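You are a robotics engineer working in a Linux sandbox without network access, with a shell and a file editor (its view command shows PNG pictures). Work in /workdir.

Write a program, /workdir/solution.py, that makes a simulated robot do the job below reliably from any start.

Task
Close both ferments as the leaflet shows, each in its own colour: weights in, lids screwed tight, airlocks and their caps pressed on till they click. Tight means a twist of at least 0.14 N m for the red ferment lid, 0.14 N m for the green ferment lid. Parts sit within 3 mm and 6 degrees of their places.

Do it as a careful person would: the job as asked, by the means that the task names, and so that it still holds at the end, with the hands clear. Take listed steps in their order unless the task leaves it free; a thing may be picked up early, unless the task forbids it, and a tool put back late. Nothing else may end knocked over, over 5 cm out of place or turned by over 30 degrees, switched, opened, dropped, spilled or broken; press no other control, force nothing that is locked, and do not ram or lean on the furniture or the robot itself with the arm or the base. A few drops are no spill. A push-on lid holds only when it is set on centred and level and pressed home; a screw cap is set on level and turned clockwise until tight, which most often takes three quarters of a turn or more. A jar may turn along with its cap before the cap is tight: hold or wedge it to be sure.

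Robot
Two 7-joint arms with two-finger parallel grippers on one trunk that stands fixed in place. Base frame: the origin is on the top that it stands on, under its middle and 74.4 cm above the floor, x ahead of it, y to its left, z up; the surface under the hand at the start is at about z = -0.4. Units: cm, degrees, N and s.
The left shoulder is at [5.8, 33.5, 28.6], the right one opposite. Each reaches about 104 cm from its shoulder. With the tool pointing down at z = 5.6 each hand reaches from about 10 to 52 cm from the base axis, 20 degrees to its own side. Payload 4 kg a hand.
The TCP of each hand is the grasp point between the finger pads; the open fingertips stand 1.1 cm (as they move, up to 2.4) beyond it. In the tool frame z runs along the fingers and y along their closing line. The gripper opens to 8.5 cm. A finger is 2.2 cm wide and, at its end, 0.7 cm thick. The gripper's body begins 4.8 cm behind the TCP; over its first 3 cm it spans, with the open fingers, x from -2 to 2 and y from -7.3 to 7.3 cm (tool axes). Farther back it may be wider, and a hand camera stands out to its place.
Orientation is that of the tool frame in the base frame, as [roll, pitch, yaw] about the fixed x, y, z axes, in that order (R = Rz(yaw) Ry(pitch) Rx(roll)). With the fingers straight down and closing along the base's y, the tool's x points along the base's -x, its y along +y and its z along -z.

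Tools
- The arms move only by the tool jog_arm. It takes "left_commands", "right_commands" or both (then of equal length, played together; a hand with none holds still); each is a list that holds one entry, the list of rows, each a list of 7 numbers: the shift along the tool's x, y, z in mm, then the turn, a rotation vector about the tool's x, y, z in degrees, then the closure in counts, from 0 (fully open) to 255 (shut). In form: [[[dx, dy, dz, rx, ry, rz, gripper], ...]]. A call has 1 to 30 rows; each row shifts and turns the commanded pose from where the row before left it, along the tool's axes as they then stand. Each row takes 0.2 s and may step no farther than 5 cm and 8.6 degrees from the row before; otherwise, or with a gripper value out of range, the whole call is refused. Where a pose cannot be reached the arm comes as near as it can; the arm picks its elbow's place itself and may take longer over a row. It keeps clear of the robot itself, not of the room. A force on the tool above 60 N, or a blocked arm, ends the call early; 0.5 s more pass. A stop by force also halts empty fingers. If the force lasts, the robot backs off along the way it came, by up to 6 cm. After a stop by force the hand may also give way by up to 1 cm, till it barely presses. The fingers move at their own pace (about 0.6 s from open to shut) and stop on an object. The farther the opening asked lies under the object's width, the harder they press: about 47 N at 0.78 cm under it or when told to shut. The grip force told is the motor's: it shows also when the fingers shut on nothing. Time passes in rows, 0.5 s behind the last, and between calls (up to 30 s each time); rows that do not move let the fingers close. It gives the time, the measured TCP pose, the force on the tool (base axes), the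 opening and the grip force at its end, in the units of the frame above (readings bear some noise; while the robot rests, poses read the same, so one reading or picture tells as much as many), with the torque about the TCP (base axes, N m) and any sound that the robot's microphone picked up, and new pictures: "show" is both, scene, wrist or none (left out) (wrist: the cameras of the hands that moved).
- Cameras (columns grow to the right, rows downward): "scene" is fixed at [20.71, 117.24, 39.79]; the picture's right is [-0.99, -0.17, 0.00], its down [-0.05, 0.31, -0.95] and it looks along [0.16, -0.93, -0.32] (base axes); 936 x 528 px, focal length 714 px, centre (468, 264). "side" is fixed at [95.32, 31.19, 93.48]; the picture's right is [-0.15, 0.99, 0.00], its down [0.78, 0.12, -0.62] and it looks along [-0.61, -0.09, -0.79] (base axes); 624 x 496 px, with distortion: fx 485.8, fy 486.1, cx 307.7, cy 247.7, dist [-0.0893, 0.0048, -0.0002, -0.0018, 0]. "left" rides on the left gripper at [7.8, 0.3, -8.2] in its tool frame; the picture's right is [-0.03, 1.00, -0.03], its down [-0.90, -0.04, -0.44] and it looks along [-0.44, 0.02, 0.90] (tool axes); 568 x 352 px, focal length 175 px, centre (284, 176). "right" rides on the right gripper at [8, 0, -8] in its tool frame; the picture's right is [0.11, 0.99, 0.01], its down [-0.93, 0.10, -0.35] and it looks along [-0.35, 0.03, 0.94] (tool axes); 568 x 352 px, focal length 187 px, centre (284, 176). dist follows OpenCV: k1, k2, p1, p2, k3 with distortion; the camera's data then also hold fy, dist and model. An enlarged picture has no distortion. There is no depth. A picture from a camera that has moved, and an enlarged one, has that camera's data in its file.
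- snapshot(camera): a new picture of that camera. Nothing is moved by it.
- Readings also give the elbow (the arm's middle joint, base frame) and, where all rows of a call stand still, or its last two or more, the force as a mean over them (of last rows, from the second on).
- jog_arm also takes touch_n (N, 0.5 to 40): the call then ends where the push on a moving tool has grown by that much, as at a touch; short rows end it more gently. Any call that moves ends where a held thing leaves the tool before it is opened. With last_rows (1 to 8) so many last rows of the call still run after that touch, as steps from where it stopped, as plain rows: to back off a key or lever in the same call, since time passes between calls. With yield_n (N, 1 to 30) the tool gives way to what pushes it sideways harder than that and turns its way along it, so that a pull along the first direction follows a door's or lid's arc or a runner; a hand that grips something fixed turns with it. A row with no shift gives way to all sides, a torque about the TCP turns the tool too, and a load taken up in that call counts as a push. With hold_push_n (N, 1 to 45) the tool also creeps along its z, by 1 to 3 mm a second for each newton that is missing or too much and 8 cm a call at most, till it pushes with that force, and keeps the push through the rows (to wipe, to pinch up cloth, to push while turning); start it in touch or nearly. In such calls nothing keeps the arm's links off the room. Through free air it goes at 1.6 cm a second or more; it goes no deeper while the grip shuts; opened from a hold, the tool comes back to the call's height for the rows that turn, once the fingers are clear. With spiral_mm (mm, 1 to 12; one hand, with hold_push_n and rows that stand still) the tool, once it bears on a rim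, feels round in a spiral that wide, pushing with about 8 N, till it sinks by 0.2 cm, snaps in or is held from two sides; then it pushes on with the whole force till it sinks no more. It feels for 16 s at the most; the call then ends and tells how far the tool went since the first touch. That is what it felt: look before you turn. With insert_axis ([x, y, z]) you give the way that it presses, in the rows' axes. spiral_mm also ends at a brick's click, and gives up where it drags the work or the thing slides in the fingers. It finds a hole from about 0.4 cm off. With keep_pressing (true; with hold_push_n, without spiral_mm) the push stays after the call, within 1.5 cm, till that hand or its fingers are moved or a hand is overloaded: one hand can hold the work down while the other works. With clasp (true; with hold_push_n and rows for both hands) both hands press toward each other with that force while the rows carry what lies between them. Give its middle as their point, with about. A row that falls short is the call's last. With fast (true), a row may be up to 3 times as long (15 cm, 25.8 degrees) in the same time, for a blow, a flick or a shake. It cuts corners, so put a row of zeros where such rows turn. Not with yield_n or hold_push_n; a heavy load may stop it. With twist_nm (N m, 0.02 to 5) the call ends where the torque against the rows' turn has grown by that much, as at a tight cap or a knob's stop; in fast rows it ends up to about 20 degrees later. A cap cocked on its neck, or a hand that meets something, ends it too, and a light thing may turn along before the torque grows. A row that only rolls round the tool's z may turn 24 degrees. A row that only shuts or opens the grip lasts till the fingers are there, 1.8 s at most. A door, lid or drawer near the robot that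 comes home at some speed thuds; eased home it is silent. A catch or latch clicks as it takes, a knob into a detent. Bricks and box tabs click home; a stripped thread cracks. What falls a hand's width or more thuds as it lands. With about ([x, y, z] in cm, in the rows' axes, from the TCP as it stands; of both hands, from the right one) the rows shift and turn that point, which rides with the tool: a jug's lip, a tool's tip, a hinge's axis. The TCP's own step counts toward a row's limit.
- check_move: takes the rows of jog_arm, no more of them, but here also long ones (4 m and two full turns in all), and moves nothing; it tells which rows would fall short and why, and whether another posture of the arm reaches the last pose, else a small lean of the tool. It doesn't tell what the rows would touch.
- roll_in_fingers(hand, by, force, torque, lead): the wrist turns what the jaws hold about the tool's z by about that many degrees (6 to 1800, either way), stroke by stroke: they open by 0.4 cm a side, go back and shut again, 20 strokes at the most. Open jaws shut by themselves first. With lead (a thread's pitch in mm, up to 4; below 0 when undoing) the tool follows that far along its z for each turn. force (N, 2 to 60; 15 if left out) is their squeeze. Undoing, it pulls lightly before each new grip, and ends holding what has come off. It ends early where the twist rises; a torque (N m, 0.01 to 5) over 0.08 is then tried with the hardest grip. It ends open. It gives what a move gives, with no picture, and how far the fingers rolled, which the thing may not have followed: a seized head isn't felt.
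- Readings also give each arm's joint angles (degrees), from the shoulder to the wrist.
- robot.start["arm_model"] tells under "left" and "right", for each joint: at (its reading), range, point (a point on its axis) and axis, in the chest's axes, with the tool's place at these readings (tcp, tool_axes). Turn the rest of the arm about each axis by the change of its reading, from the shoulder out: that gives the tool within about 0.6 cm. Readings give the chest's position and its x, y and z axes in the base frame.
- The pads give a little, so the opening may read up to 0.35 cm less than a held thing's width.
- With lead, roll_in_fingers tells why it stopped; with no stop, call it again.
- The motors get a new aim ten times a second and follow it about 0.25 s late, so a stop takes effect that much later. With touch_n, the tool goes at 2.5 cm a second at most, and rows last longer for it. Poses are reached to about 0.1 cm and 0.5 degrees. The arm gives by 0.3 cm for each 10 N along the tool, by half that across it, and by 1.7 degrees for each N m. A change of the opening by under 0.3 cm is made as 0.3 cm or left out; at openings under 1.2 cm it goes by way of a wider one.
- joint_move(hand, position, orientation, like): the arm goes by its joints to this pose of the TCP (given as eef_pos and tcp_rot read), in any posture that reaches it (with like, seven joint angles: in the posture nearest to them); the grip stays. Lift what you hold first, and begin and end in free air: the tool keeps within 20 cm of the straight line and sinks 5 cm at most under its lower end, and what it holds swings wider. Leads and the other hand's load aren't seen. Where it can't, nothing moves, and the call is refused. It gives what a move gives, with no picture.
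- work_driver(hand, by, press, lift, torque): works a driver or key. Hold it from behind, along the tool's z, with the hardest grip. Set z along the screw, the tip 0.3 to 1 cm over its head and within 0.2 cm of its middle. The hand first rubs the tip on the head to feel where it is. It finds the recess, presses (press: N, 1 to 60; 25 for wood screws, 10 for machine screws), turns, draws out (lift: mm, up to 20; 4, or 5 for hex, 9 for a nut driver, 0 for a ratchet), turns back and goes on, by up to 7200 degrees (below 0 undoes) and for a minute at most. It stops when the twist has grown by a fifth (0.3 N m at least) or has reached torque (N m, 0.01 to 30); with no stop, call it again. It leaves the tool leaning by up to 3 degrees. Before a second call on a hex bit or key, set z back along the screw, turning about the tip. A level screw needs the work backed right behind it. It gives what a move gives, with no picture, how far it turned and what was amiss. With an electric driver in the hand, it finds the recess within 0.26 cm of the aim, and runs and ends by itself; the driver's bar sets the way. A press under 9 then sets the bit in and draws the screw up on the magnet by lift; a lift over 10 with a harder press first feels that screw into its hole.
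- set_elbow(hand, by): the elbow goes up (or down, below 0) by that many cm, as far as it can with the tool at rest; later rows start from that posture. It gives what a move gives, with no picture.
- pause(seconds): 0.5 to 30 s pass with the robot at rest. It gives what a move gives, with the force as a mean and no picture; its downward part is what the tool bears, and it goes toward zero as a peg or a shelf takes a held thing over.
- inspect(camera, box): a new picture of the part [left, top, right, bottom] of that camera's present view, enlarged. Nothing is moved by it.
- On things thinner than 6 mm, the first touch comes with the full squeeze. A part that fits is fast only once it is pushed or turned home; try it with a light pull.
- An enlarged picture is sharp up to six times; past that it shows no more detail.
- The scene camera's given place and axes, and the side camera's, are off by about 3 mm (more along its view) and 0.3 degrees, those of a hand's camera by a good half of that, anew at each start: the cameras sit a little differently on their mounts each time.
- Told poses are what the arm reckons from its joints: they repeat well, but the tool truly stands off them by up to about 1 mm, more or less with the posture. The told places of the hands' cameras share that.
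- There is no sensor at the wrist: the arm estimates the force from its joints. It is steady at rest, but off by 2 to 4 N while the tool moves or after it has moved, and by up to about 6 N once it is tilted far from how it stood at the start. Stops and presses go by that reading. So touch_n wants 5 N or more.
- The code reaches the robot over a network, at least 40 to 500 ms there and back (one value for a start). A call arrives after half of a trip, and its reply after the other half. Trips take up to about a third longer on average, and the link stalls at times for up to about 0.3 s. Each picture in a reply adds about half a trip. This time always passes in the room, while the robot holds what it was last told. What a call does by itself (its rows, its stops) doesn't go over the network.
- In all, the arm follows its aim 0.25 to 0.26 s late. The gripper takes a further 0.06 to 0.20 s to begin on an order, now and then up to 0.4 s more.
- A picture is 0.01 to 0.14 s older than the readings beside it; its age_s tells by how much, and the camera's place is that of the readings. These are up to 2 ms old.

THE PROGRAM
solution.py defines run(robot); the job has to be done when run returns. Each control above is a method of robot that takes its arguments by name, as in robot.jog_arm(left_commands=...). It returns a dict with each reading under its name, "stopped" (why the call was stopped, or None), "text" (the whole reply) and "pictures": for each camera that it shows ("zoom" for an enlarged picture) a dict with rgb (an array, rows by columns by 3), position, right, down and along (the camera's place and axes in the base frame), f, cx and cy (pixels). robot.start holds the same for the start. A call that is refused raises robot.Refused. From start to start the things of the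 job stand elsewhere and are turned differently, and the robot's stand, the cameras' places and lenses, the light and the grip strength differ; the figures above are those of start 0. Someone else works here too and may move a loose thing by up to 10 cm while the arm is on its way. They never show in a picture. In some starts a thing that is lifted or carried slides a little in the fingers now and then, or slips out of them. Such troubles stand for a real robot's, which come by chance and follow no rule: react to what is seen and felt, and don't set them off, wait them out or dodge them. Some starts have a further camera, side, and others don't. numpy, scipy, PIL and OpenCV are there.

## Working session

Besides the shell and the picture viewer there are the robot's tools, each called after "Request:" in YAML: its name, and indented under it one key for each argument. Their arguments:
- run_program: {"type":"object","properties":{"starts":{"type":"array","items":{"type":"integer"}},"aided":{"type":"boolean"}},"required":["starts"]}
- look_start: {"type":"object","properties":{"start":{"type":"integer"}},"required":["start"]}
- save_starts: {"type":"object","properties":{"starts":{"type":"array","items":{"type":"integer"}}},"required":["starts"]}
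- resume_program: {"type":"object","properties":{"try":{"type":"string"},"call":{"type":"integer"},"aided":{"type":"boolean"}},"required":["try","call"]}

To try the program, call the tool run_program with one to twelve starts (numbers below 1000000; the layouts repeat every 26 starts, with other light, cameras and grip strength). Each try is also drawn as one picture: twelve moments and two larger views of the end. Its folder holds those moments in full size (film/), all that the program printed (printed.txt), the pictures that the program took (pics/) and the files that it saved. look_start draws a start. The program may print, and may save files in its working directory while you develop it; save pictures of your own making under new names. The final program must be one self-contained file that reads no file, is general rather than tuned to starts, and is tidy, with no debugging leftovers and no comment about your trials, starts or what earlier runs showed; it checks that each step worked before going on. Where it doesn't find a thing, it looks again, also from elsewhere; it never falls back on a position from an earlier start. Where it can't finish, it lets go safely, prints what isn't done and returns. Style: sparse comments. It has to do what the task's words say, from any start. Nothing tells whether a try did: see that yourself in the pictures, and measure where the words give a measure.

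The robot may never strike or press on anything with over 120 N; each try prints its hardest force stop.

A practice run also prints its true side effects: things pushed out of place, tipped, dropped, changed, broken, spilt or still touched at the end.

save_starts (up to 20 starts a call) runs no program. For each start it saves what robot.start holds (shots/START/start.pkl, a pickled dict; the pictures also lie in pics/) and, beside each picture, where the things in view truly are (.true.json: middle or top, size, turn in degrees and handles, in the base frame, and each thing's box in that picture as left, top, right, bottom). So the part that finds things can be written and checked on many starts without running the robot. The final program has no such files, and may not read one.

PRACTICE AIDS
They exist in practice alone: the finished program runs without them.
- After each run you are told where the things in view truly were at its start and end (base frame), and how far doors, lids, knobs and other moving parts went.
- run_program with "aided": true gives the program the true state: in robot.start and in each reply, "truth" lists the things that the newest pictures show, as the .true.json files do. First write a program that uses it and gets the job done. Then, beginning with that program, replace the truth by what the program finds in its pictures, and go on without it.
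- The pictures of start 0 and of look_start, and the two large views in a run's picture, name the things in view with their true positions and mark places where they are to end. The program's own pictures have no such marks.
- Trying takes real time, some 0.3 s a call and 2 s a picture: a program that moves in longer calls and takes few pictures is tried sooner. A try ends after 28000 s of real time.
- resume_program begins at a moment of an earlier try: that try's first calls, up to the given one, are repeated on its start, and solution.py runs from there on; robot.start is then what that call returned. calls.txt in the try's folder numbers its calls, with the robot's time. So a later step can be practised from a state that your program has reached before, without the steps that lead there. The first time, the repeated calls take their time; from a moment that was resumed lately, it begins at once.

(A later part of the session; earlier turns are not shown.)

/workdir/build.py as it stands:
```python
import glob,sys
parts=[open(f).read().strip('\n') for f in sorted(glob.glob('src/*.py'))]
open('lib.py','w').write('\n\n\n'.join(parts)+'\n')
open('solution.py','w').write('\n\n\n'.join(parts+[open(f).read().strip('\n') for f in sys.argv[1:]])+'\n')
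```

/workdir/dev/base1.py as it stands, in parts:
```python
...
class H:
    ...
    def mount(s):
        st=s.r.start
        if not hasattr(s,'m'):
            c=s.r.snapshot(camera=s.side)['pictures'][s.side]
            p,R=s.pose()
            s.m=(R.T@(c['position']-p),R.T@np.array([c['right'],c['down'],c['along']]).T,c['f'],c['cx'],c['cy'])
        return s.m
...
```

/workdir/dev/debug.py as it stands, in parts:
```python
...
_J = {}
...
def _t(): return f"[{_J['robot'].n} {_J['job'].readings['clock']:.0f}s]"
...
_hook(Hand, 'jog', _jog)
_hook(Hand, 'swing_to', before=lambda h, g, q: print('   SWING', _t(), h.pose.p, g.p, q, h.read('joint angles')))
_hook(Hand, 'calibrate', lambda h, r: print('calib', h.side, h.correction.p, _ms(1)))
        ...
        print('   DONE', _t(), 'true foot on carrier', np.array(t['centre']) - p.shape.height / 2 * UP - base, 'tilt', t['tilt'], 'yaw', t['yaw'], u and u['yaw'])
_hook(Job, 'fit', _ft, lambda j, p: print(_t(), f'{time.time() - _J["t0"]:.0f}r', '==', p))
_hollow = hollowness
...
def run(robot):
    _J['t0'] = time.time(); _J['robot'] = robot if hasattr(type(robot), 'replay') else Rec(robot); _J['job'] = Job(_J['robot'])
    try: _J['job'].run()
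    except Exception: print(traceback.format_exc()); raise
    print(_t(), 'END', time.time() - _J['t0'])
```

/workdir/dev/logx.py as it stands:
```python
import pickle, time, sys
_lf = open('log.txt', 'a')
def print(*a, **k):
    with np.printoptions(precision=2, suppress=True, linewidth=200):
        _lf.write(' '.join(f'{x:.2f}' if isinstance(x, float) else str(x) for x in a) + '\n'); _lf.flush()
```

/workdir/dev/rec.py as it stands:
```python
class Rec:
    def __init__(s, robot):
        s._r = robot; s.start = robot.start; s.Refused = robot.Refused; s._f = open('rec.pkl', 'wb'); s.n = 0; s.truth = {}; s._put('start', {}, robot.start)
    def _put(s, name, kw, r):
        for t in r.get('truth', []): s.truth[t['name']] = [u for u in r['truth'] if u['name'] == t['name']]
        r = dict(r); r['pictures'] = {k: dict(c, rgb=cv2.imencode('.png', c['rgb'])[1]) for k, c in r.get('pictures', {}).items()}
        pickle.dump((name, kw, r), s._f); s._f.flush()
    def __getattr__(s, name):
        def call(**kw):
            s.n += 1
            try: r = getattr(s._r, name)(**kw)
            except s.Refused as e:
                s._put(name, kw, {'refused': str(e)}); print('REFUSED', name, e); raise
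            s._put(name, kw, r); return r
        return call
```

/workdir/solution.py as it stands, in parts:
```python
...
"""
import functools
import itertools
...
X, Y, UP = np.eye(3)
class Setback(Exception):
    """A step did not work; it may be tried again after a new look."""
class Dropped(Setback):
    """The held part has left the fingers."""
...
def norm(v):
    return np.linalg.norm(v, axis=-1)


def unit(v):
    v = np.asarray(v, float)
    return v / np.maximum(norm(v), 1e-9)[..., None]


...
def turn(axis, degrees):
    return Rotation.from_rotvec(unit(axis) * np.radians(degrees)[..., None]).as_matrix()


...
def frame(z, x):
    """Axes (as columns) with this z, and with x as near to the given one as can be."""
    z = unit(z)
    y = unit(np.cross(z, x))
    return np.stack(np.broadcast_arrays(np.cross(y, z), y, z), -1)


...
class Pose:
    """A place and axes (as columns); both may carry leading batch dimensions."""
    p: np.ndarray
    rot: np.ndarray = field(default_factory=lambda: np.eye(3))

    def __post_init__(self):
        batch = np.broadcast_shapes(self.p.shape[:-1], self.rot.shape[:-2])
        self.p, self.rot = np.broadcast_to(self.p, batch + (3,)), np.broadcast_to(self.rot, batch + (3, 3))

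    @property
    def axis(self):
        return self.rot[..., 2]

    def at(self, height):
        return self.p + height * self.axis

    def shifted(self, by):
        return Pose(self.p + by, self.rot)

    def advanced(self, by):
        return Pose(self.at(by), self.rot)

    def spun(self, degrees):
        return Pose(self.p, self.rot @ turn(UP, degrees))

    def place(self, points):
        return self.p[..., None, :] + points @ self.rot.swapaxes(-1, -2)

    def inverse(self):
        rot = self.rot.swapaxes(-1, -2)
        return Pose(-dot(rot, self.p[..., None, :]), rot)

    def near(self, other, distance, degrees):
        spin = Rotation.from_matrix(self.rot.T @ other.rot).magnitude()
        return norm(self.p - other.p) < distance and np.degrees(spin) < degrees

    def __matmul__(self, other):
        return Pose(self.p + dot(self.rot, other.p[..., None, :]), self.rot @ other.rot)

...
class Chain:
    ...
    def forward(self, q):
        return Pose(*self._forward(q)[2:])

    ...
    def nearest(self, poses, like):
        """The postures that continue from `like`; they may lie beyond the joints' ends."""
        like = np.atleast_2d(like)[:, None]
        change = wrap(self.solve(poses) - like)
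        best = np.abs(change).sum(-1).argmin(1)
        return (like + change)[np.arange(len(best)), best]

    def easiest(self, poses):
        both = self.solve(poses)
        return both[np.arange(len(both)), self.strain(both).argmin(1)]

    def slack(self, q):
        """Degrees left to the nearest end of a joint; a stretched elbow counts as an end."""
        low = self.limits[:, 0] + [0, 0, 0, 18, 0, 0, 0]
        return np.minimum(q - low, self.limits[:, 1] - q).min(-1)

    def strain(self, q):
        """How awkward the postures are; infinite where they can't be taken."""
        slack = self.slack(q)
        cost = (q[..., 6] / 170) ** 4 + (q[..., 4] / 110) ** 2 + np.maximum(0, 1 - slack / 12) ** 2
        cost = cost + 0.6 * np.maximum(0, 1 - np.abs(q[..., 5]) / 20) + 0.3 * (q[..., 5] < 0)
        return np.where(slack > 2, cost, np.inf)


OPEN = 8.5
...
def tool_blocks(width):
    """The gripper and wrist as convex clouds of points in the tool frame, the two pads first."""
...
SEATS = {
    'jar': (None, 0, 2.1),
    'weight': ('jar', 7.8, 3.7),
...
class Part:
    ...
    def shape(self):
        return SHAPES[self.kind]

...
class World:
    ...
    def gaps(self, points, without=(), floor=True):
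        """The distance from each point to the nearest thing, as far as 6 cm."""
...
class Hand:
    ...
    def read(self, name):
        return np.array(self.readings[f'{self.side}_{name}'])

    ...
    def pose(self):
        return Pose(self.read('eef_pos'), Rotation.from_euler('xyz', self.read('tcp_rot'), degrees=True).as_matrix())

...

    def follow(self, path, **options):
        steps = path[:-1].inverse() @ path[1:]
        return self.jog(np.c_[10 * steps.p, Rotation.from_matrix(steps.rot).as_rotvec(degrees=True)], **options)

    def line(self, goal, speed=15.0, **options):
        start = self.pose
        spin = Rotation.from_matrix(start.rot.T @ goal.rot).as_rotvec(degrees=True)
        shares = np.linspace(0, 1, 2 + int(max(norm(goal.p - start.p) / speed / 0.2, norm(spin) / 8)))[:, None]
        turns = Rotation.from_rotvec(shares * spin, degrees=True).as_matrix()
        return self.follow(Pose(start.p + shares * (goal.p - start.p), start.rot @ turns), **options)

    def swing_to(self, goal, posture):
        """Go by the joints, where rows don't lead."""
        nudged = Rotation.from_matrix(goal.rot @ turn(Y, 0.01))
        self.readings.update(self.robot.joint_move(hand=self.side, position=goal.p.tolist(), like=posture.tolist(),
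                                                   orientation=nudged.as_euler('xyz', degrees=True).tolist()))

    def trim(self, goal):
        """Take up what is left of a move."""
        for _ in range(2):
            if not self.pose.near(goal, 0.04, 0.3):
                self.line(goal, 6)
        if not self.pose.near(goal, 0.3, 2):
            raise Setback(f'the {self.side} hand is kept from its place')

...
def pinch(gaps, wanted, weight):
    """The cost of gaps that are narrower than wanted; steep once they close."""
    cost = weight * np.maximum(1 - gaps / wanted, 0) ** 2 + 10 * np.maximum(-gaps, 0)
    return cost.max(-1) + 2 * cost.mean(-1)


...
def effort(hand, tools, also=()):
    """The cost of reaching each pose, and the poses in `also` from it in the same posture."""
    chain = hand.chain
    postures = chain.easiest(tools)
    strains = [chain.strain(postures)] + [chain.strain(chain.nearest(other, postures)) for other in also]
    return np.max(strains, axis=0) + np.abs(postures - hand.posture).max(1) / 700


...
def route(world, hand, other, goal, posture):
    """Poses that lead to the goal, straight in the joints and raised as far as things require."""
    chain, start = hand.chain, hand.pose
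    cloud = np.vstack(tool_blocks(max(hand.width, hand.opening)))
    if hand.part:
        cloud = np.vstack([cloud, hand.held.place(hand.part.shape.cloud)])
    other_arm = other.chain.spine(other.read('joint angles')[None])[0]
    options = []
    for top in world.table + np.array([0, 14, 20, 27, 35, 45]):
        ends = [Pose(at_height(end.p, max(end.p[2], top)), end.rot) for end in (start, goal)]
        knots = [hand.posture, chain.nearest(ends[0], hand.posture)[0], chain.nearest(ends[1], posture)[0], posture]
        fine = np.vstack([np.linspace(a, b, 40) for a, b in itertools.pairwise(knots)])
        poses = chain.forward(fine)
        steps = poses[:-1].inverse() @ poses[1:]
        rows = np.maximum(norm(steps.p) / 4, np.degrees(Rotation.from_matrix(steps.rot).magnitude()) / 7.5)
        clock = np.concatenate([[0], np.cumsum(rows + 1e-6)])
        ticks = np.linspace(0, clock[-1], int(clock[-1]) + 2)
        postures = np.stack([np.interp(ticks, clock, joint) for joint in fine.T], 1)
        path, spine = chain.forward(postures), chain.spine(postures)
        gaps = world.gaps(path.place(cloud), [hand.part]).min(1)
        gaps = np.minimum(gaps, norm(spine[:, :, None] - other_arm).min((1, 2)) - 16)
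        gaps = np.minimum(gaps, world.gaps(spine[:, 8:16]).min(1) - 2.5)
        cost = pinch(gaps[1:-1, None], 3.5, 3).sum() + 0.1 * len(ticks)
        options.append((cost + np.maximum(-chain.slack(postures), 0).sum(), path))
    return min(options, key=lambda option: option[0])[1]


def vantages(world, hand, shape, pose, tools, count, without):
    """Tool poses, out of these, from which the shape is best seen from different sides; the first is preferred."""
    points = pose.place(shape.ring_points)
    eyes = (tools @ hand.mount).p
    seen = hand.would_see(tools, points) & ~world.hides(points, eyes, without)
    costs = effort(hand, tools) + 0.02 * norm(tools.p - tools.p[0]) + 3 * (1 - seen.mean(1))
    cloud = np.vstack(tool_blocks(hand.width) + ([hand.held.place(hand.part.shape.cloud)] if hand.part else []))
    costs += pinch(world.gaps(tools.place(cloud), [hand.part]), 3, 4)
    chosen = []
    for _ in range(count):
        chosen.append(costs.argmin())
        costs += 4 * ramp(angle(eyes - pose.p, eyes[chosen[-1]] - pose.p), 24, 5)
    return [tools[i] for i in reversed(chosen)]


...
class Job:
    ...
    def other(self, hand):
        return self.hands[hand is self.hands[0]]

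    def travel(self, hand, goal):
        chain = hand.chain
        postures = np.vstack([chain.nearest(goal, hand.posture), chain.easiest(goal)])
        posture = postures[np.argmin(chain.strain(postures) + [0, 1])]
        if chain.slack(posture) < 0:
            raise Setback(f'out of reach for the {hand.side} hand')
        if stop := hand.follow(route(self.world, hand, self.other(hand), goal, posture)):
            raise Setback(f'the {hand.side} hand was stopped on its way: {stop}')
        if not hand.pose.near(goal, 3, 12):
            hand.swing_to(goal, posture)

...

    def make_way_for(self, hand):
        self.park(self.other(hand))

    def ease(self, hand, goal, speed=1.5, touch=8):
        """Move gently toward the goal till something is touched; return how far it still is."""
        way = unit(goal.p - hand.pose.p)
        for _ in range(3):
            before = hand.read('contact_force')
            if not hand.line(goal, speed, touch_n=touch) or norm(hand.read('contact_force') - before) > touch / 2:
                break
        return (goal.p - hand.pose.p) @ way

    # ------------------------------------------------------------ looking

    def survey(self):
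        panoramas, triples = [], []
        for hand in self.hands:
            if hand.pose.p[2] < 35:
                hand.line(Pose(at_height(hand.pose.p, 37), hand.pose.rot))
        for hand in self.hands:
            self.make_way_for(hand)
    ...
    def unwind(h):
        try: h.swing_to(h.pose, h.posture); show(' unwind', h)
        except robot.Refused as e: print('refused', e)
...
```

```bash
cd /workdir; cat > ed.py <<'E'
def rep(f, a, b, n=1):
    s = open(f).read(); assert s.count(a) == n, (f, s.count(a), a); open(f, 'w').write(s.replace(a, b))
def block(f, start, end, new):
    s = open(f).read(); assert s.count(start) == 1, (f, s.count(start), start); i = s.index(start); j = s.index(end, i + 1) if end else len(s)
    open(f, 'w').write(s[:i] + new + s[j:])
HEAD, CHAIN, SHAPES, VIEW, FIT, WORLD, HAND, PLAN, JOB = (f'src/{n}.py' for n in '00_head 10_chain 15_shapes 20_view 25_fit 30_world 40_hand 50_plan 60_job'.split())
DBG = 'dev/debug.py'
E
python3 - <<'E'
from ed import *
block(HAND,'    def swing_to','    def trim','''    def swing_to(self, goal, posture):
        """Go by the joints, where rows don't lead; the arm stays put if it finds no way."""
        angles = Rotation.from_matrix(goal.rot @ turn(Y, 0.01)).as_euler('xyz', degrees=True)
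        with contextlib.suppress(self.robot.Refused):
            self.note(self.robot.joint_move(hand=self.side, position=goal.p.tolist(), orientation=angles.tolist(),
                                            like=posture.tolist()))

''')
block(HAND,'    def jog','    def follow','''    @property
    def cloud(self):
        """Points on the gripper and its load, in the tool frame."""
        load = [self.held.place(self.part.shape.cloud)] if self.part else []
        return np.vstack(tool_blocks(max(self.width, self.opening)) + load)

    def note(self, reply):
        self.readings.update(reply)
        if self.part and ('left the tool' in reply['text'] or self.width < self.opening + 0.12):
            raise Dropped(f'the {self.part} slipped out')
        return reply['stopped']

    def jog(self, steps, **options):
        """Play rows of shifts and turns; return why they stopped early, if they did."""
        closure = round(255 * (1 - np.clip(self.opening / OPEN, 0, 1)))
        rows = [[*map(float, step), closure] for step in steps]
        for first in range(0, len(rows), 30):
            if stop := self.note(self.robot.jog_arm(**{f'{self.side}_commands': [rows[first:first + 30]]}, **options)):
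                return stop
        return None

''')
rep(HEAD,'import functools','import contextlib\nimport functools')
rep(PLAN,'''    chain, start = hand.chain, hand.pose
    cloud = np.vstack(tool_blocks(max(hand.width, hand.opening)))
    if hand.part:
        cloud = np.vstack([cloud, hand.held.place(hand.part.shape.cloud)])
''','''    chain, start, cloud = hand.chain, hand.pose, hand.cloud
''')
rep(PLAN,'''    cloud = np.vstack(tool_blocks(hand.width) + ([hand.held.place(hand.part.shape.cloud)] if hand.part else []))
    costs += pinch(world.gaps(tools.place(cloud), [hand.part]), 3, 4)
''','''    costs += pinch(world.gaps(tools.place(hand.cloud), [hand.part]), 3, 4)
''')
rep(PLAN,'''    return np.max(strains, axis=0) + np.abs(postures - hand.posture).max(1) / 700
''','''    bulges = tools.place(np.array([chain.wrist, chain.wrist / 2, 0.6 * hand.mount.p]))
    beside_other = pinch(norm(bulges[..., :2] - chain.shoulder[:2] * [1, -1]) - 16, 9, 2)
    return np.max(strains, axis=0) + beside_other + np.abs(postures - hand.posture).max(1) / 700
''')
block(JOB,'    def travel','    def make_way_for','''    def unwind(self, hand):
        """Rows let the shoulder wind up by degrees; set it back where there is room to."""
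        joints = hand.read('joint angles')
        if abs(joints[2]) > 25:
            way = hand.chain.forward(np.linspace(joints, hand.posture, 7))
            if self.world.gaps(way.place(hand.cloud), [hand.part]).min() > 1.5:
                hand.swing_to(hand.pose, hand.posture)

    def travel(self, hand, goal):
        chain = hand.chain
        postures = np.vstack([chain.nearest(goal, hand.posture), chain.easiest(goal)])
        posture = postures[np.argmin(chain.strain(postures) + [0, 1])]
        if chain.slack(posture) < 0:
            raise Setback(f'out of reach for the {hand.side} hand')
        path = route(self.world, hand, self.other(hand), goal, posture)
        for first in range(0, len(path.p) - 1, 16):
            leg = path[first:first + 17]
            if stop := hand.follow(leg):
                raise Setback(f'the {hand.side} hand was stopped on its way: {stop}')
            if not hand.pose.near(leg[-1], 2, 8):
                hand.swing_to(goal, posture)
                break
            self.unwind(hand)

    def park(self, hand):
        place = np.array([18, 72, 40]) * hand.mirror
        rest = Pose(place, frame(-UP, place - hand.chain.shoulder))
        if not hand.pose.near(rest, 3, 12):
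            self.travel(hand, rest)

''')
block(HAND,'    def follow','    def line','''    def follow(self, path, **options):
        """Play a path whose first pose stands for the present one."""
        starts = Pose(np.vstack([self.pose.p, path.p[1:-1]]), np.concatenate([[self.pose.rot], path.rot[1:-1]]))
        steps = starts.inverse() @ path[1:]
        return self.jog(np.c_[10 * steps.p, Rotation.from_matrix(steps.rot).as_rotvec(degrees=True)], **options)

''')
block(JOB,'    def ease','    # ------------------------------------------------------------ looking','''    def ease(self, hand, goal, speed=1.5, touch=8):
        """Move gently toward the goal till something is touched; return how far it still is."""
        way = unit(goal.p - hand.pose.p)
        for _ in range(4):
            before = hand.pose.p
            if not hand.line(goal, speed, touch_n=touch) or (hand.pose.p - before) @ way < 0.1:
                break
        return (goal.p - hand.pose.p) @ way

''')
rep(WORLD,"'jar': (None, 0, 2.1)","'jar': (None, 0.2, 1.9)")
rep(DBG,"""lambda j, p: print(_t(), f'{time.time() - _J["t0"]:.0f}r', '==', p))""","""lambda j, p: (print(_t(), f'{time.time() - _J["t0"]:.0f}r', '==', p), _save(j)))
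def _save(j):
    import gzip
    with gzip.open(f"state_{_J['robot'].n}.pkl", 'wb', 1) as f: pickle.dump(_plain({'world': j.world, 'hands': j.hands, 'readings': {k: v for k, v in j.readings.items() if k != 'pictures'}}), f)
def _plain(o):
    if isinstance(o, (list, tuple)): return type(o)(map(_plain, o))
    if isinstance(o, dict): return {k: _plain(v) for k, v in o.items()}
    if isinstance(o, np.ndarray) and o.size > 1e6: return np.float16(np.minimum(o, 7))
    if type(o).__name__ in globals() and hasattr(o, '__dict__'): return {'__cls': type(o).__name__, **{k: _plain(v) for k, v in vars(o).items() if k not in ('robot', 'readings')}}
    return o
def _rich(o):
    if isinstance(o, (list, tuple)): return type(o)(map(_rich, o))
    if isinstance(o, np.ndarray) and o.dtype == np.float16: return np.float32(o)
    if isinstance(o, dict):
        d = {k: _rich(v) for k, v in o.items()}
        if '__cls' not in d: return d
        r = object.__new__(globals()[d.pop('__cls')]); vars(r).update(d); return r
    return o
def _restore(robot, fn):
    import gzip
    d = _rich(pickle.load(gzip.open(fn))); first = pickle.load(open(os.path.dirname(fn) + '/first.pkl', 'rb'))
    now, robot.start = robot.start, first; j = Job(robot); j.readings.update(d['readings']); j.readings.update(now); j.world = d['world']
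    for h, g in zip(j.hands, d['hands']): vars(h).update(vars(g))
    real = j.survey
    def once(): j.survey = real
    j.survey = once; robot.n = int(fn.split('_')[-1][:-4]); return j""")
rep(DBG,"_J['job'] = Job(_J['robot'])","_J['job'] = _restore(_J['robot'], RESUME) if 'RESUME' in globals() else Job(_J['robot']); pickle.dump(_J['robot'].start, open('first.pkl', 'wb'))")
rep(DBG,"print('   SWING', _t(), h.pose.p, g.p, q, h.read('joint angles'))","h.pose.near(g, .1, 1) or print('   SWING', _t(), h.pose.p, g.p, q, h.read('joint angles'))")
E
cat > lg.sh <<'E'
#!/bin/bash
# lg.sh rundir [width] [v]  (v: with jog lines)
cat runs/$1/log.txt | grep -v '^  File\|^    [a-z~^]\|^ *[~^]*$' | { [ -n "$3" ] && cat || grep -v '^       \[' ; } | sed "s/; the commanded pose.*got//; s/ ([a-z]* hand): the force on the tool changed by as much as was asked/ TOUCH/; s/ferment's //; s/{'touch_n': \([0-9]*\)}/t\1/; s/  */ /g" | cut -c1-${2:-220}
E
chmod +x lg.sh; python3 build.py dev/logx.py dev/rec.py dev/debug.py; python3 -c "
import runpy,os; os.chdir('tmp'); runpy.run_path('../solution.py')"; (for i in $(seq 40); do sleep 15; top -bn1 | sed -n '7,11p'; done > tmp/top.txt 2>&1 &)
```

```text
(no output)
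```

```bash
cd /workdir; python3 - <<'E'
from ed import *
rep(JOB,'near(leg[-1], 2, 8)','near(leg[-1], 0.9, 1.5)')
rep(PLAN,'/ 7.5)','/ 7)')
E
python3 build.py dev/logx.py dev/rec.py dev/debug.py
```

```text
(no output)
```

Request:
run_program:
  starts: [10,13]
  aided: true

```text
start 10: the program ran to its end; ended at 809 s after 472 calls; force stops 0; side effects: none; picture: runs/013_start10/film.png
truly, at the start (base frame, cm): ferment stand middle [31.8, 20.0, 1.2], turned -107.0 degrees; chilli jar middle [43.4, 41.8, 6.5], turned -86.0 degrees; pickle weight middle [28.6, 40.5, 1.8], turned 89.0 degrees; airlock bell middle [46.5, 60.9, 2.7], turned -140.0 degrees; gherkin jar middle [30.7, -27.6, 6.5], turned -102.0 degrees; pickle weight middle [37.5, -13.9, 1.7], turned 73.0 degrees; airlock bell middle [30.3, -7.9, 2.7], turned 60.0 degrees; red ferment lid middle [34.9, 51.2, 1.8], turned -95.0 degrees; red airlock middle [37.4, 38.9, 2.4], turned -59.0 degrees; red airlock cap middle [39.4, 61.2, 1.4], turned 68.0 degrees; green ferment lid middle [22.4, -18.0, 1.8], turned -96.0 degrees; green airlock middle [31.5, -18.9, 5.0], turned -96.0 degrees; green airlock cap middle [23.8, -8.3, 1.4], turned -100.0 degrees; enamel tray middle [58.3, 10.2, 0.8], turned -98.0 degrees; butter muslin middle [60.7, 13.2, 2.8], its own corners [[48.2, 17.5, 3.5], [55.6, 6.3, 0.0], [59.9, 1.7, 1.6], [60.7, 13.8, 6.2]], 28% lying open; chilli board middle [39.3, 50.4, 0.8], turned -95.0 degrees
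truly, at the end (base frame, cm): ferment stand middle [31.8, 20.0, 1.2], turned -107.0 degrees; chilli jar middle [33.9, 25.4, 6.8], turned -119.0 degrees; pickle weight middle [34.1, 25.4, 10.3], turned 57.0 degrees; airlock bell middle [33.9, 25.6, 17.5], turned 175.0 degrees; gherkin jar middle [30.4, 14.6, 6.8], turned -91.0 degrees; pickle weight middle [30.4, 14.5, 10.3], turned 67.0 degrees; airlock bell middle [30.4, 14.5, 17.2], turned 84.0 degrees; red ferment lid middle [33.9, 25.4, 12.6], turned 7.0 degrees; red airlock middle [33.9, 25.4, 16.6], turned -18.0 degrees; red airlock cap middle [33.9, 25.4, 20.7], turned 35.0 degrees; green ferment lid middle [30.4, 14.6, 12.3], turned 171.0 degrees; green airlock middle [30.4, 14.6, 16.3], turned -68.0 degrees; green airlock cap middle [30.4, 14.6, 20.4], turned -44.0 degrees; address label middle [13.1, -68.2, 7.1], turned -101.0 degrees; label feeder middle [15.6, -68.7, 3.3], turned -101.0 degrees; mint tea caddy middle [-0.7, -71.2, 3.1], turned -111.0 degrees

start 13: the program ran to its end; ended at 728 s after 512 calls; force stops 0; side effects: none; picture: runs/013_start13/film.png
truly, at the start (base frame, cm): ferment stand middle [30.5, -15.3, 1.3], turned -101.0 degrees; chilli jar middle [32.3, 26.4, 6.6], turned -91.0 degrees; pickle weight middle [20.4, 15.4, 2.2], turned -158.0 degrees; airlock bell middle [12.7, 15.5, 0.6], turned 90.0 degrees; gherkin jar middle [37.2, -54.7, 6.6], turned -93.0 degrees; pickle weight middle [28.0, -55.5, 2.2], turned -87.0 degrees; airlock bell middle [33.6, -36.3, 2.7], turned 38.0 degrees; red ferment lid middle [20.7, 31.0, 1.8], turned 17.0 degrees; red airlock middle [28.4, 36.6, 2.4], turned -66.0 degrees; red airlock cap middle [19.3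, 37.2, 1.5], turned 101.0 degrees; green ferment lid middle [27.5, -46.5, 1.8], turned -87.0 degrees; green airlock middle [36.7, -46.0, 5.1], turned -87.0 degrees; green airlock cap middle [27.0, -38.0, 1.5], turned -87.0 degrees; ferment leaflet middle [52.5, 26.5, 12.9], turned -81.0 degrees; butter muslin middle [59.7, -7.8, 2.8], its own corners [[46.4, -7.9, 3.5], [57.1, -16.0, 0.0], [63.0, -18.8, 1.6], [59.4, -7.2, 6.1]], 28% lying open; enamel tray middle [58.4, -11.4, 0.9], turned -78.0 degrees
truly, at the end (base frame, cm): ferment stand middle [30.6, -15.3, 1.3], turned -101.0 degrees; chilli jar middle [32.1, -10.0, 6.9], turned -87.0 degrees; pickle weight middle [32.2, -10.0, 10.3], turned -168.0 degrees; airlock bell middle [32.2, -9.9, 17.4], turned -67.0 degrees; gherkin jar middle [29.7, -21.0, 6.9], turned -19.0 degrees; pickle weight middle [29.7, -21.0, 10.3], turned -29.0 degrees; airlock bell middle [29.6, -20.9, 17.5], turned 41.0 degrees; red ferment lid middle [32.1, -10.0, 12.5], turned 127.0 degrees; red airlock middle [32.1, -10.0, 16.6], turned -53.0 degrees; red airlock cap middle [32.1, -10.0, 20.6], turned 60.0 degrees; green ferment lid middle [29.7, -21.0, 12.6], turned 56.0 degrees; green airlock middle [29.7, -21.0, 16.6], turned -54.0 degrees; green airlock cap middle [29.7, -21.0, 20.6], turned -37.0 degrees; little jam jar middle [9.8, -94.2, 3.0], turned -76.0 degrees
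```

```bash
cd /workdir; sed -n '26,35p;151,160p' tmp/top.txt; ./lg.sh 013_start10
```

```text
  PID USER      PR  NI    VIRT    RES    SHR S  %CPU  %MEM     TIME+ COMMAND
    1 root      10 -10   68240  15896  10192 S   0.0   0.4   0:22.77 process_a+
    2 root      20   0       0      0      0 S   0.0   0.0   0:00.00 kthreadd
    3 root      20   0       0      0      0 S   0.0   0.0   0:00.00 pool_work+
    4 root       0 -20       0      0      0 I   0.0   0.0   0:00.00 kworker/R+
  PID USER      PR  NI    VIRT    RES    SHR S  %CPU  %MEM     TIME+ COMMAND
    1 root      10 -10   68112  15768  10192 S   0.0   0.4   0:22.84 process_a+
    2 root      20   0       0      0      0 S   0.0   0.0   0:00.00 kthreadd
    3 root      20   0       0      0      0 S   0.0   0.0   0:00.00 pool_work+
    4 root       0 -20       0      0      0 I   0.0   0.0   0:00.00 kworker/R+
  PID USER      PR  NI    VIRT    RES    SHR S  %CPU  %MEM     TIME+ COMMAND
  443 root      20   0   32560  15832   5548 S   5.0   0.4   0:41.99 python3.13
    1 root      10 -10   67696  15460  10192 S   0.0   0.4   0:23.91 process_a+
    2 root      20   0       0      0      0 S   0.0   0.0   0:00.00 kthreadd
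    3 root      20   0       0      0      0 S   0.0   0.0   0:00.00 pool_work+
  PID USER      PR  NI    VIRT    RES    SHR S  %CPU  %MEM     TIME+ COMMAND
    1 root      10 -10   67700  15464  10192 S   0.0   0.4   0:23.95 process_a+
    2 root      20   0       0      0      0 S   0.0   0.0   0:00.00 kthreadd
    3 root      20   0       0      0      0 S   0.0   0.0   0:00.00 pool_work+
    4 root       0 -20       0      0      0 I   0.0   0.0   0:00.00 kworker/R+
calib left [-0.03 0.02 0.11] m 0.88
calib right [-0.03 0.06 0. ] m 0.86
[87 116s] survey table -0.45 stand [31.81 19.94 -0.45] 2
[87 116s] 181r == red jar
 confirm [96 164s] True m 0.69 0.41 0.69 0.68 0.69 at [43.47 41.84 6.5 ] tilt 0.0 err [ 0.07 0.04 -0. ] true tilt 0
 pick [97 167s] left cost 0.25 lean 0.00 tooltilt 0.00 open 8.20 [-26. 20. -16. 109. 7. 52. -9.]
 taken m 0.64
 carrier [109 185s] m 0.73 0.74 moved [-0.01 0.07 0.13] 
 load [111 188s] m 0.49 0.49 moved [-0.11 -0.04 0.04] 0.19 at [33.73 25.2 11.13] tilt 0.1 err [ 0.03 -0. -0.07] true tilt 0
 DONE [118 198s] true foot on carrier [ 0.08 -0.05 0.17] tilt 0 yaw -118.00 None
[118 198s] 291r == green jar
 confirm [124 207s] True m 0.68 0.41 0.68 0.62 0.68 at [ 30.72 -27.65 6.47] tilt 0.0 err [ 0.02 -0.05 -0.03] true tilt 0
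 pick [125 210s] left cost 0.42 lean 0.00 tooltilt 0.00 open 8.20 [ 65. 55. -7. 43. 6. 82. -10.]
 taken m 0.58
 carrier [136 227s] m 0.77 0.79 moved [-0.04 -0.07 0. ] 
 load [138 230s] m 0.52 0.52 moved [-0. 0.01 -0.01] 0.52 at [30.57 14.49 11.18] tilt 0.6 err [-0.03 -0.01 -0.02] true tilt 1
 DONE [145 241s] true foot on carrier [-0. 0.03 0.17] tilt 0 yaw -89.00 None
[145 241s] 356r == red weight
 confirm [149 246s] True m 0.79 0.68 0.79 0.78 at [28.58 40.55 1.66] tilt 32.4 err [-0.02 0.05 -0.14] true tilt 33
 pick [150 248s] left cost 4.83 lean 40.00 tooltilt 14.13 open 3.58 STAGE [-17. 20. 18. 127. -17. 48. 36.]
 taken m 0.73
 load [157 257s] m 0.70 0.74 moved [-0.01 -0. 0.17] 2.75 at [28.59 40.57 6.53] tilt 30.2 err [-0.01 -0.03 -0.07] true tilt 32
 confirm [168 277s] True m 0.83 0.77 0.84 0.84 0.83 at [35.2 -0. 0.92] tilt 0.0 err [ 0.1 -0.1 -0.08] true tilt 0
 pick [169 279s] left cost 0.28 lean 0.00 tooltilt 0.00 open 3.58 [ 46. 31. -4. 104. 3. 45. -6.]
 taken m 0.84
 carrier [180 293s] m 0.59 0.56 moved [ 0.16 -0.08 -0.19] at [33.98 25.17 6.64] tilt 0.0 err [ 0.08 -0.03 -0.16] true tilt 0
 load [182 296s] m 0.84 0.84 moved [-0.17 0.01 -0.03] 1.03 at [33.92 25.26 16.29] tilt 1.0 err [ 0.02 -0.04 -0.11] true tilt 0
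 DONE [190 310s] true foot on carrier [ 0.1 -0.1 7.85] tilt 0 yaw 56.00 -119.00
[190 310s] 461r == green weight
 confirm [198 330s] True m 0.78 0.56 0.78 0.82 at [ 37.54 -13.95 1.72] tilt 28.4 err [ 0.04 -0.05 0.02] true tilt 29
 pick [199 332s] right cost 0.76 lean 0.00 tooltilt 28.41 open 3.58 [ 5. 48. -24. 84. 4. 76. 93.]
 taken m 0.81
 carrier [208 344s] m 0.59 0.57 moved [ 0.07 -0.01 0.02] at [30.57 14.46 6.85] tilt 0.0 err [ 0.07 -0.04 0.05] true tilt 0
 load [210 346s] m 0.77 0.77 moved [-0.07 -0.02 0.09] 0.36 at [30.6 14.4 16.4] tilt 0.3 err [ 0.1 0. -0.1] true tilt 1
 DONE [217 358s] true foot on carrier [0. 0. 7.85] tilt 0 yaw 69.00 -89.00
[217 358s] 525r == red lid
 confirm [224 377s] True m 0.85 0.36 0.85 0.89 0.85 at [34.97 51.33 1.84] tilt 0.0 err [0.07 0.13 0.04] true tilt 0
 pick [225 379s] left cost 0.30 lean 0.00 tooltilt 0.00 open 8.30 [-40. 23. -10. 122. 7. 36. -34.]
 taken m 0.90
 carrier [237 398s] m 0.55 0.67 moved [0.02 0.06 0.13] at [34. 25.23 6.77] tilt 0.0 err [ 0.1 -0.07 -0.03] true tilt 0
 load [239 401s] m 0.88 0.88 moved [-0.02 -0. -0.01] 0.17 at [34. 25.15 15.94] tilt 0.2 err [ 0.1 -0.05 0.04] true tilt 0
 DONE [254 431s] true foot on carrier [ 0. 0. 10.55] tilt 0 yaw 8.00 -119.00
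[254 431s] 651r == green lid
 confirm [259 442s] True m 0.92 0.58 0.92 0.89 0.92 at [ 22.5 -17.95 1.8 ] tilt 0.0 err [ 0.1 0.05 -0. ] true tilt 0
 pick [260 444s] left cost 0.94 lean 0.00 tooltilt 0.00 open 8.30 [ 73. 42. 1. 83. -1. 55. -102.]
 taken m 0.84
 carrier [271 460s] m 0.66 0.66 moved [ 0.02 0.04 -0.03] at [30.59 14.5 6.82] tilt 0.0 err [ 0.09 -0. 0.02] true tilt 0
 load [273 463s] m 0.84 0.84 moved [-0.07 -0.01 0.04] 0.31 at [30.46 14.52 15.99] tilt 0.4 err [ 0.06 0.02 -0.01] true tilt 0
 DONE [288 501s] true foot on carrier [ 0. 0. 10.25] tilt 0 yaw 172.00 -90.00
[288 501s] 779r == red airlock
 confirm [294 514s] False m 0.14 0.17 0.16 0.16 at [37.55 38.83 2.4 ] tilt 90.0 err [-5.05 -1.87 -0. ] true tilt 90
Trying again: the red airlock is not where it was.
 HUNT [304 531s] red airlock at [42.77 40.67 2.17] tilt 90.6 err [ 0.17 -0.03 -0.23] true tilt 90 m 0.40 0.18 0.15 0.24 0.35 0.30
[304 531s] 810r == red airlock
 confirm [308 538s] True m 0.66 0.48 0.66 0.67 at [42.72 40.69 2.38] tilt 90.2 err [ 0.12 -0.01 -0.02] true tilt 90
 pick [309 540s] left cost 1.21 lean 90.00 tooltilt 0.23 open 5.40 [ 4. 23. 22. 120. -14. 39. 16.]
 taken m 0.65
 carrier [321 558s] m 0.78 0.78 moved [-0.13 0.16 0.31] at [33.87 25.39 12.53] tilt 0.0 err [-0.03 -0.01 -0.07] true tilt 0
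 load [323 560s] m 0.64 0.62 moved [-0.04 -0.02 -0.07] 0.70 at [33.9 25.41 20.32] tilt 0.7 err [-0. 0.01 -0.08] true tilt 0
 DONE [332 574s] true foot on carrier [0. 0. 0.75] tilt 0 yaw -18.00 8.00
[332 574s] 875r == green airlock
 confirm [338 589s] True m 0.79 0.63 0.79 0.77 0.79 at [ 31.6 -18.95 4.91] tilt 0.0 err [ 0.1 -0.05 -0.09] true tilt 0
 pick [339 591s] right cost 0.26 lean 0.00 tooltilt 0.00 open 5.40 [ 23. 10. -6. 126. 1. 44. -0.]
 taken m 0.78
 carrier [350 606s] m 0.81 0.81 moved [ 0.05 -0.02 0.09] at [30.63 14.48 12.36] tilt 0.0 err [ 0.13 -0.02 0.06] true tilt 0
 load [352 608s] m 0.80 0.80 moved [-0.06 -0.01 0.01] 0.06 at [30.72 14.51 20.07] tilt 0.3 err [ 0.12 0.01 -0.03] true tilt 0
 DONE [361 623s] true foot on carrier [0. 0. 0.75] tilt 0 yaw -68.00 172.00
[361 623s] 943r == red bell
 confirm [368 642s] True m 0.90 0.90 0.88 0.88 at [46.67 60.9 2.68] tilt 0.0 err [ 0.17 0. -0.02] true tilt 0
 pick [369 645s] left cost 0.31 lean 0.00 tooltilt 0.00 open 4.30 [-32. 35. 4. 92. -3. 54. 7.]
 taken m 0.82
 carrier [378 659s] m 0.82 0.83 moved [ 0.1 -0.07 -0.1 ] at [33.97 25.32 16.54] tilt 0.2 err [ 0.07 -0.08 -0.06] true tilt 0
 load [380 661s] m 0.83 0.84 moved [0.01 0.02 0.01] 1.88 at [33.94 25.24 25.21] tilt 1.7 err [ 0.14 -0.06 0.11] true tilt 1
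 DONE [387 671s] true foot on carrier [-0.1 0.2 3.25] tilt 0 yaw 176.00 -18.00
[387 671s] 1001r == green bell
 confirm [392 680s] True m 0.91 0.91 0.89 0.90 at [30.34 -7.99 2.69] tilt 0.0 err [ 0.04 -0.09 -0.01] true tilt 0
 pick [393 682s] left cost 0.28 lean 0.00 tooltilt 0.00 open 4.30 [58. 33. -2. 95. 2. 52. -1.]
 taken m 0.84
 carrier [404 696s] m 0.86 0.86 moved [-0.06 -0.01 -0.2 ] at [30.57 14.47 16.27] tilt 0.2 err [ 0.07 -0.03 -0.03] true tilt 0
 load [406 698s] m 0.81 0.80 moved [-0.04 -0.03 -0.08] 1.92 at [30.57 14.37 24.95] tilt 1.5 err [ 0.17 -0.13 0.05] true tilt 0
 DONE [413 708s] true foot on carrier [0. 0. 3.25] tilt 0 yaw 85.00 -68.00
[413 708s] 1052r == red cap
 confirm [418 717s] True m 0.85 0.86 0.84 0.86 at [39.56 61.26 1.52] tilt 0.0 err [0.16 0.06 0.12] true tilt 0
 pick [419 719s] left cost 0.32 lean 0.00 tooltilt 0.00 open 6.02 [-39. 31. 1. 105. -1. 44. 26.]
 taken m 0.73
 carrier [430 736s] m 0.86 0.86 moved [0.01 0.03 0.03] at [33.98 25.35 16.57] tilt 0.2 err [ 0.08 -0.05 -0.03] true tilt 0
 load [432 738s] m 0.83 0.77 moved [0.02 0.01 0.1 ] 1.06 at [33.95 25.39 23.83] tilt 1.5 err [ 0.05 -0.01 0.03] true tilt 0
 DONE [440 751s] true foot on carrier [0. 0. 7.7] tilt 0 yaw 35.00 -18.00
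[440 751s] 1113r == green cap
 confirm [446 763s] True m 0.80 0.81 0.72 0.85 at [23.68 -8.35 1.53] tilt 0.0 err [-0.12 -0.15 0.13] true tilt 0
 pick [447 765s] left cost 0.30 lean 0.00 tooltilt 0.00 open 6.02 [ 66. 32. -1. 102. 1. 46. 53.]
 taken m 0.75
 carrier [458 781s] m 0.84 0.84 moved [-0.05 -0.02 -0. ] at [30.52 14.45 16.27] tilt 0.2 err [ 0.02 -0.05 -0.03] true tilt 0
 load [460 784s] m 0.72 0.76 moved [-0.03 -0.01 0.14] 4.52 at [30.5 14.56 23.55] tilt 4.2 err [-0. -0.04 -0.15] true tilt 1
 DONE [469 798s] true foot on carrier [0. 0. 7.7] tilt 0 yaw -44.00 -68.00
[472 808s] END 1191.07
```

```bash
cd /workdir; ./lg.sh 013_start10 260 v | awk '/ load \[(239|273|323|352|380|432|460) /{p=1} p{print} /DONE/{p=0}' | sed "s/'hold_push_n'/hp/; s/'twist_nm'/tw/"; echo; ./lg.sh 013_start13 200 | grep -v "carrier \[\|taken\|confirm.*True"
```

```text
 load [239 401s] m 0.88 0.88 moved [-0.02 -0. -0.01] 0.17 at [34. 25.15 15.94] tilt 0.2 err [ 0.1 -0.05 0.04] true tilt 0
 [243 408s] l 13 t8 [34. 25.27 14.03] F [-1. -0.9 1.9] Mz -0.03 w 6.04 40.10 j7 1 ["stopped in row 12 TOUCH"] short 0.67
 [244 410s] l 5 t8 [34.08 25.24 14.03] F [-0.7 -0.7 1.4] Mz 0.05 w 6.04 40.50 j7 1 ["stopped in row 4 TOUCH"] short 0.67
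 [245 415s] l 21 {hp: 22, tw: 0.25} [33.9 25.27 13.85] F [-4.2 3.7 20.5] Mz 0.07 w 6.04 40.90 j7 143 short 0.49
 [246 417s] l 1 [33.88 25.27 13.85] F [2.1 0.6 0. ] Mz 0.07 w 7.24 0.10 j7 144 
 [248 423s] l 1 [34.06 25.17 13.17] F [ 0.3 0.4 -0.5] Mz -0.09 w 6.00 36.10 j7 -56 
 [249 424s] l 38 {hp: 22, tw: 0.25} [33.97 25.21 13.05] F [1. 1.7 0.7] Mz 0.01 w 5.97 34.70 j7 -44 ['stopped in row 3 (left hand): the torque grew by the amount asked; the commanded pose is now the measured one'] short -0.31
 [251 427s] l 1 [33.99 25.21 13.05] F [ 2.3 1.5 -0.7] Mz 0.00 w 7.36 0.00 j7 -44 
 DONE [254 431s] true foot on carrier [ 0. 0. 10.55] tilt 0 yaw 8.00 -119.00
 load [273 463s] m 0.84 0.84 moved [-0.07 -0.01 0.04] 0.31 at [30.46 14.52 15.99] tilt 0.4 err [ 0.06 0.02 -0.01] true tilt 0
 [277 471s] l 12 t8 [30.63 14.51 13.95] F [1.7 0.7 1.4] Mz 0.02 w 6.04 40.20 j7 -62 ["stopped in row 11 TOUCH"] short 0.49
 [278 472s] l 4 t8 [30.63 14.5 13.95] F [1.8 1. 1.4] Mz 0.02 w 6.04 40.40 j7 -62 ["stopped in row 4 TOUCH"] short 0.49
 [279 480s] l 29 {hp: 22, tw: 0.25} [30.46 14.47 13.52] F [-0.7 0.3 22.1] Mz 0.03 w 6.00 39.10 j7 127 short 0.06
 [280 481s] l 1 [30.44 14.51 13.53] F [ 2.8 -1.6 -1.5] Mz -0.03 w 7.21 0.00 j7 127 
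 [282 488s] l 1 [30.54 14.51 12.83] F [ 1.6 1.1 -0.3] Mz 0.01 w 6.04 39.90 j7 -56 
 [283 495s] l 38 {hp: 22, tw: 0.25} [30.48 14.45 12.47] F [2. 2.4 0.9] Mz 0.02 w 6.04 40.40 j7 123 ['stopped in row 29 (left hand): the torque grew by the amount asked; the commanded pose is now the measured one'] short -0.99
 [285 498s] l 1 [30.56 14.43 12.48] F [ 3.4 1.7 -0.7] Mz 0.04 w 7.45 0.10 j7 123 
 DONE [288 501s] true foot on carrier [ 0. 0. 10.25] tilt 0 yaw 172.00 -90.00
 load [323 560s] m 0.64 0.62 moved [-0.04 -0.02 -0.07] 0.70 at [33.9 25.41 20.32] tilt 0.7 err [-0. 0.01 -0.08] true tilt 0
 [327 567s] l 12 t8 [34.32 26.74 18.42] F [ 3.5 -0.6 0.6] Mz -0.26 w 3.16 39.90 j7 -9 short 0.08
 [328 569s] l 6 {hp: 15} [34.3 26.78 18.34] F [ 3.8 1.7 15. ] Mz -0.24 w 3.16 40.30 j7 -9 short 0.02
 [329 571s] l 6 {hp: 25} [34.31 26.72 18.22] F [ 4.2 1.1 24.9] Mz -0.39 w 3.16 40.30 j7 -8 ['heard: snap'] short -0.09
 [330 572s] l 1 [34.32 26.72 18.23] F [ 3.3 -1.2 -0.4] Mz -0.39 w 4.56 0.10 j7 -9 
 DONE [332 574s] true foot on carrier [0. 0. 0.75] tilt 0 yaw -18.00 8.00
 load [352 608s] m 0.80 0.80 moved [-0.06 -0.01 0.01] 0.06 at [30.72 14.51 20.07] tilt 0.3 err [ 0.12 0.01 -0.03] true tilt 0
 [356 616s] r 12 t8 [30.59 14.49 19.96] F [ 0. -0.9 0.1] Mz -0.01 w 3.16 40.30 j7 -10 short -0.07
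 [357 618s] r 6 {hp: 15} [30.61 14.6 19.86] F [-1.4 -3.1 15.1] Mz 0.02 w 3.16 39.90 j7 -11 short -0.17
 [358 620s] r 6 {hp: 25} [30.68 14.7 19.75] F [-1.7 -4.1 24.7] Mz 0.12 w 3.16 40.40 j7 -11 ['heard: snap'] short -0.28
 [359 622s] r 1 [30.69 14.73 19.78] F [-0.2 -0.5 -0.2] Mz 0.15 w 4.56 0.00 j7 -11 
 DONE [361 623s] true foot on carrier [0. 0. 0.75] tilt 0 yaw -68.00 172.00
 load [380 661s] m 0.83 0.84 moved [0.01 0.02 0.01] 1.88 at [33.94 25.24 25.21] tilt 1.7 err [ 0.14 -0.06 0.11] true tilt 1
 [384 668s] l 14 t8 [33.76 25.43 23.33] F [2.4 0.1 0.5] Mz 0.13 w 2.07 40.90 j7 1 short 2.55
 [385 670s] l 1 [33.73 25.5 23.34] F [ 2.5 -0.2 -0.9] Mz 0.08 w 3.43 0.00 j7 1 
 DONE [387 671s] true foot on carrier [-0.1 0.2 3.25] tilt 0 yaw 176.00 -18.00
 load [432 738s] m 0.83 0.77 moved [0.02 0.01 0.1 ] 1.06 at [33.95 25.39 23.83] tilt 1.5 err [ 0.05 -0.01 0.03] true tilt 0
 [436 746s] l 11 t8 [33.98 25.36 22.75] F [ 2.4 -0.1 3.4] Mz 0.16 w 3.81 40.70 j7 0 short 0.23
 [437 748s] l 6 {hp: 15} [34.04 25.29 22.66] F [ 1. -0.4 14.2] Mz 0.04 w 3.81 40.50 j7 0 ['heard: snap'] short 0.14
 [438 749s] l 1 [34.02 25.31 22.65] F [ 1.8 -0.4 -0.3] Mz -0.01 w 5.20 0.10 j7 0 
 DONE [440 751s] true foot on carrier [0. 0. 7.7] tilt 0 yaw 35.00 -18.00
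 load [460 784s] m 0.72 0.76 moved [-0.03 -0.01 0.14] 4.52 at [30.5 14.56 23.55] tilt 4.2 err [-0. -0.04 -0.15] true tilt 1
 [464 790s] l 10 t8 [30.45 14.55 22.46] F [0.2 1. 6.1] Mz 0.04 w 3.81 40.10 j7 29 short 0.21
 [465 792s] l 6 {hp: 15} [30.5 14.46 22.35] F [-1. 0.9 14.5] Mz 0.03 w 3.81 39.90 j7 30 short 0.10
 [466 794s] l 6 {hp: 25} [30.61 14.45 22.18] F [-1.9 0.6 23.9] Mz 0.09 w 3.81 39.80 j7 30 ['heard: snap'] short -0.06
 [467 796s] l 1 [30.62 14.48 22.18] F [ 2.8 -0.7 -1.4] Mz -0.01 w 5.29 0.00 j7 30 
 DONE [469 798s] true foot on carrier [0. 0. 7.7] tilt 0 yaw -44.00 -68.00

calib left [-0.05 -0.04 0.07] m 0.87
calib right [0.03 0.07 0.13] m 0.88
[85 82s] survey table -0.30 stand [ 30.57 -15.25 -0.3 ] 2
[85 82s] 146r == red jar
 pick [93 123s] right cost 0.41 lean 0.00 tooltilt 0.00 open 8.20 [ 66. 54. -1. 45. 1. 81. -22.]
 load [106 141s] m 0.53 0.53 moved [-0.01 -0.02 0.1 ] 0.45 at [32.08 -9.9 11.15] tilt 0.5 err [ 0.08 -0. -0.05] true tilt 0
[112 149s] 229r == green jar
 pick [120 161s] right cost 0.33 lean 0.00 tooltilt 0.00 open 8.20 [-38. 19. -3. 110. 2. 51. -12.]
 load [135 180s] m 0.48 0.33 moved [ 0.01 0. -0.05] 0.42 at [ 30.01 -20.87 11.36] tilt 0.2 err [ 0.11 -0.07 -0.04] true tilt 0
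[140 187s] 288r == red weight
 pick [145 193s] right cost 0.58 lean 0.00 tooltilt 0.00 open 3.58 [ 72. 36. -1. 90. 1. 54. -59.]
 load [158 207s] m 0.83 0.81 moved [-0.14 -0. 0.11] 0.83 at [31.89 -9.74 16.3 ] tilt 0.8 err [ 0.09 -0.04 -0. ] true tilt 0
[165 218s] 340r == green weight
 pick [171 226s] right cost 0.30 lean 0.00 tooltilt 0.00 open 3.58 [-31. 17. 18. 125. -8. 39. 10.]
 load [184 240s] m 0.80 0.80 moved [-0.05 0.01 0.1 ] 0.60 at [ 29.97 -20.88 16.38] tilt 0.5 err [0.07 0.02 0.08] true tilt 0
[192 252s] 393r == red lid
 pick [202 270s] left cost 5.59 lean 40.00 tooltilt 40.00 open 8.30 STAGE [ 42. 37. -13. 125. 24. 60. 0.]
 load [210 278s] m 0.76 0.76 moved [-0. -0. 0.09] 0.27 at [20.71 31.05 6.72] tilt 0.2 err [ 0.01 -0.05 0.02] true tilt 0
 pick [226 311s] right cost 0.43 lean 0.00 tooltilt 0.00 open 8.30 [65. 45. -0. 77. 0. 58. -5.]
 load [238 326s] m 0.85 0.85 moved [-0.09 -0. 0.12] 0.17 at [32.1 -9.97 15.97] tilt 0.2 err [ 0.1 0.03 -0.03] true tilt 0
[255 351s] 551r == green lid
 pick [262 366s] right cost 1.40 lean 0.00 tooltilt 0.00 open 8.30 [-38. 14. -6. 137. 4. 29. -1.]
 load [276 385s] m 0.80 0.80 moved [-0.03 0. 0.02] 0.20 at [ 30.03 -20.81 16.17] tilt 0.3 err [ 0.13 -0.01 -0.03] true tilt 0
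[295 412s] 670r == red airlock
 pick [303 431s] right cost 3.06 lean 90.00 tooltilt 15.01 open 5.40 [ 63. 56. -10. 56. -1. 57. -47.]
 load [317 449s] m 0.60 0.60 moved [-0.08 0. 0.1 ] 0.10 at [32. -9.99 20.27] tilt 0.1 err [ 0. 0.01 -0.13] true tilt 0
[327 463s] 741r == green airlock
 pick [332 472s] right cost 0.27 lean 0.00 tooltilt 0.00 open 5.40 [-26. 15. -4. 119. 1. 47. 7.]
 load [346 490s] m 0.81 0.81 moved [0.03 0.02 0.07] 0.39 at [ 30.05 -20.85 20.29] tilt 0.3 err [ 0.05 -0.05 -0.01] true tilt 0
[356 505s] 814r == red bell
 hollow 0.37 m 0.86
 hollow 0.05 m 0.88
 pick [369 530s] right cost 4.92 lean 90.00 tooltilt 0.67 open 4.30 [ 84. 37. 1. 94. -2. 49. -84.]
 load [383 547s] m 0.81 0.80 moved [-0.12 0. 0.11] 2.38 at [32.17 -9.93 25.26] tilt 2.4 err [ 0.07 -0.03 -0.14] true tilt 1
[388 554s] 879r == green bell
 pick [395 566s] right cost 0.34 lean 15.00 tooltilt 15.00 open 4.30 [ 5. 25. 13. 114. -4. 56. 11.]
 load [408 579s] m 0.75 0.72 moved [0. 0.01 0.02] 1.31 at [ 29.65 -21.09 25.2 ] tilt 1.4 err [ 0.15 -0.09 -0. ] true tilt 1
[414 586s] 921r == red cap
 pick [423 604s] left cost 5.24 lean 20.00 tooltilt 20.00 open 6.02 STAGE [-31. 21. -18. 134. 7. 47. -8.]
 load [429 610s] m 0.76 0.76 moved [ 0.01 -0. -0.01] 0.62 at [19.38 37.27 6.48] tilt 0.9 err [ 0.08 0.07 -0.02] true tilt 0
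 pick [441 627s] left cost 0.75 lean 0.00 tooltilt 0.00 open 6.02 [ 24. 16. -9. 132. 4. 32. 8.]
 load [454 641s] m 0.76 0.76 moved [-0.04 0. 0.12] 4.71 at [32.2 -9.98 23.79] tilt 4.5 err [ 0.1 0.02 -0.11] true tilt 1
[462 650s] 1006r == green cap
 pick [470 669s] right cost 4.57 lean 20.00 tooltilt 20.00 open 6.02 STAGE [-28. 28. -19. 120. 9. 54. -11.]
 load [478 676s] m 0.78 0.60 moved [ 0.06 -0. 0. ] 1.16 at [ 27.13 -38.1 6.48] tilt 1.4 err [ 0.13 -0.1 0.08] true tilt 0
 pick [489 693s] right cost 0.44 lean 0.00 tooltilt 0.00 open 6.02 [-45. 23. -8. 120. 6. 38. -13.]
 load [501 710s] m 0.71 0.69 moved [-0.06 0.01 0.16] 4.49 at [ 29.79 -21.08 23.69] tilt 3.9 err [ 0.19 0.02 -0.11] true tilt 0
[512 728s] END 1111.78
```

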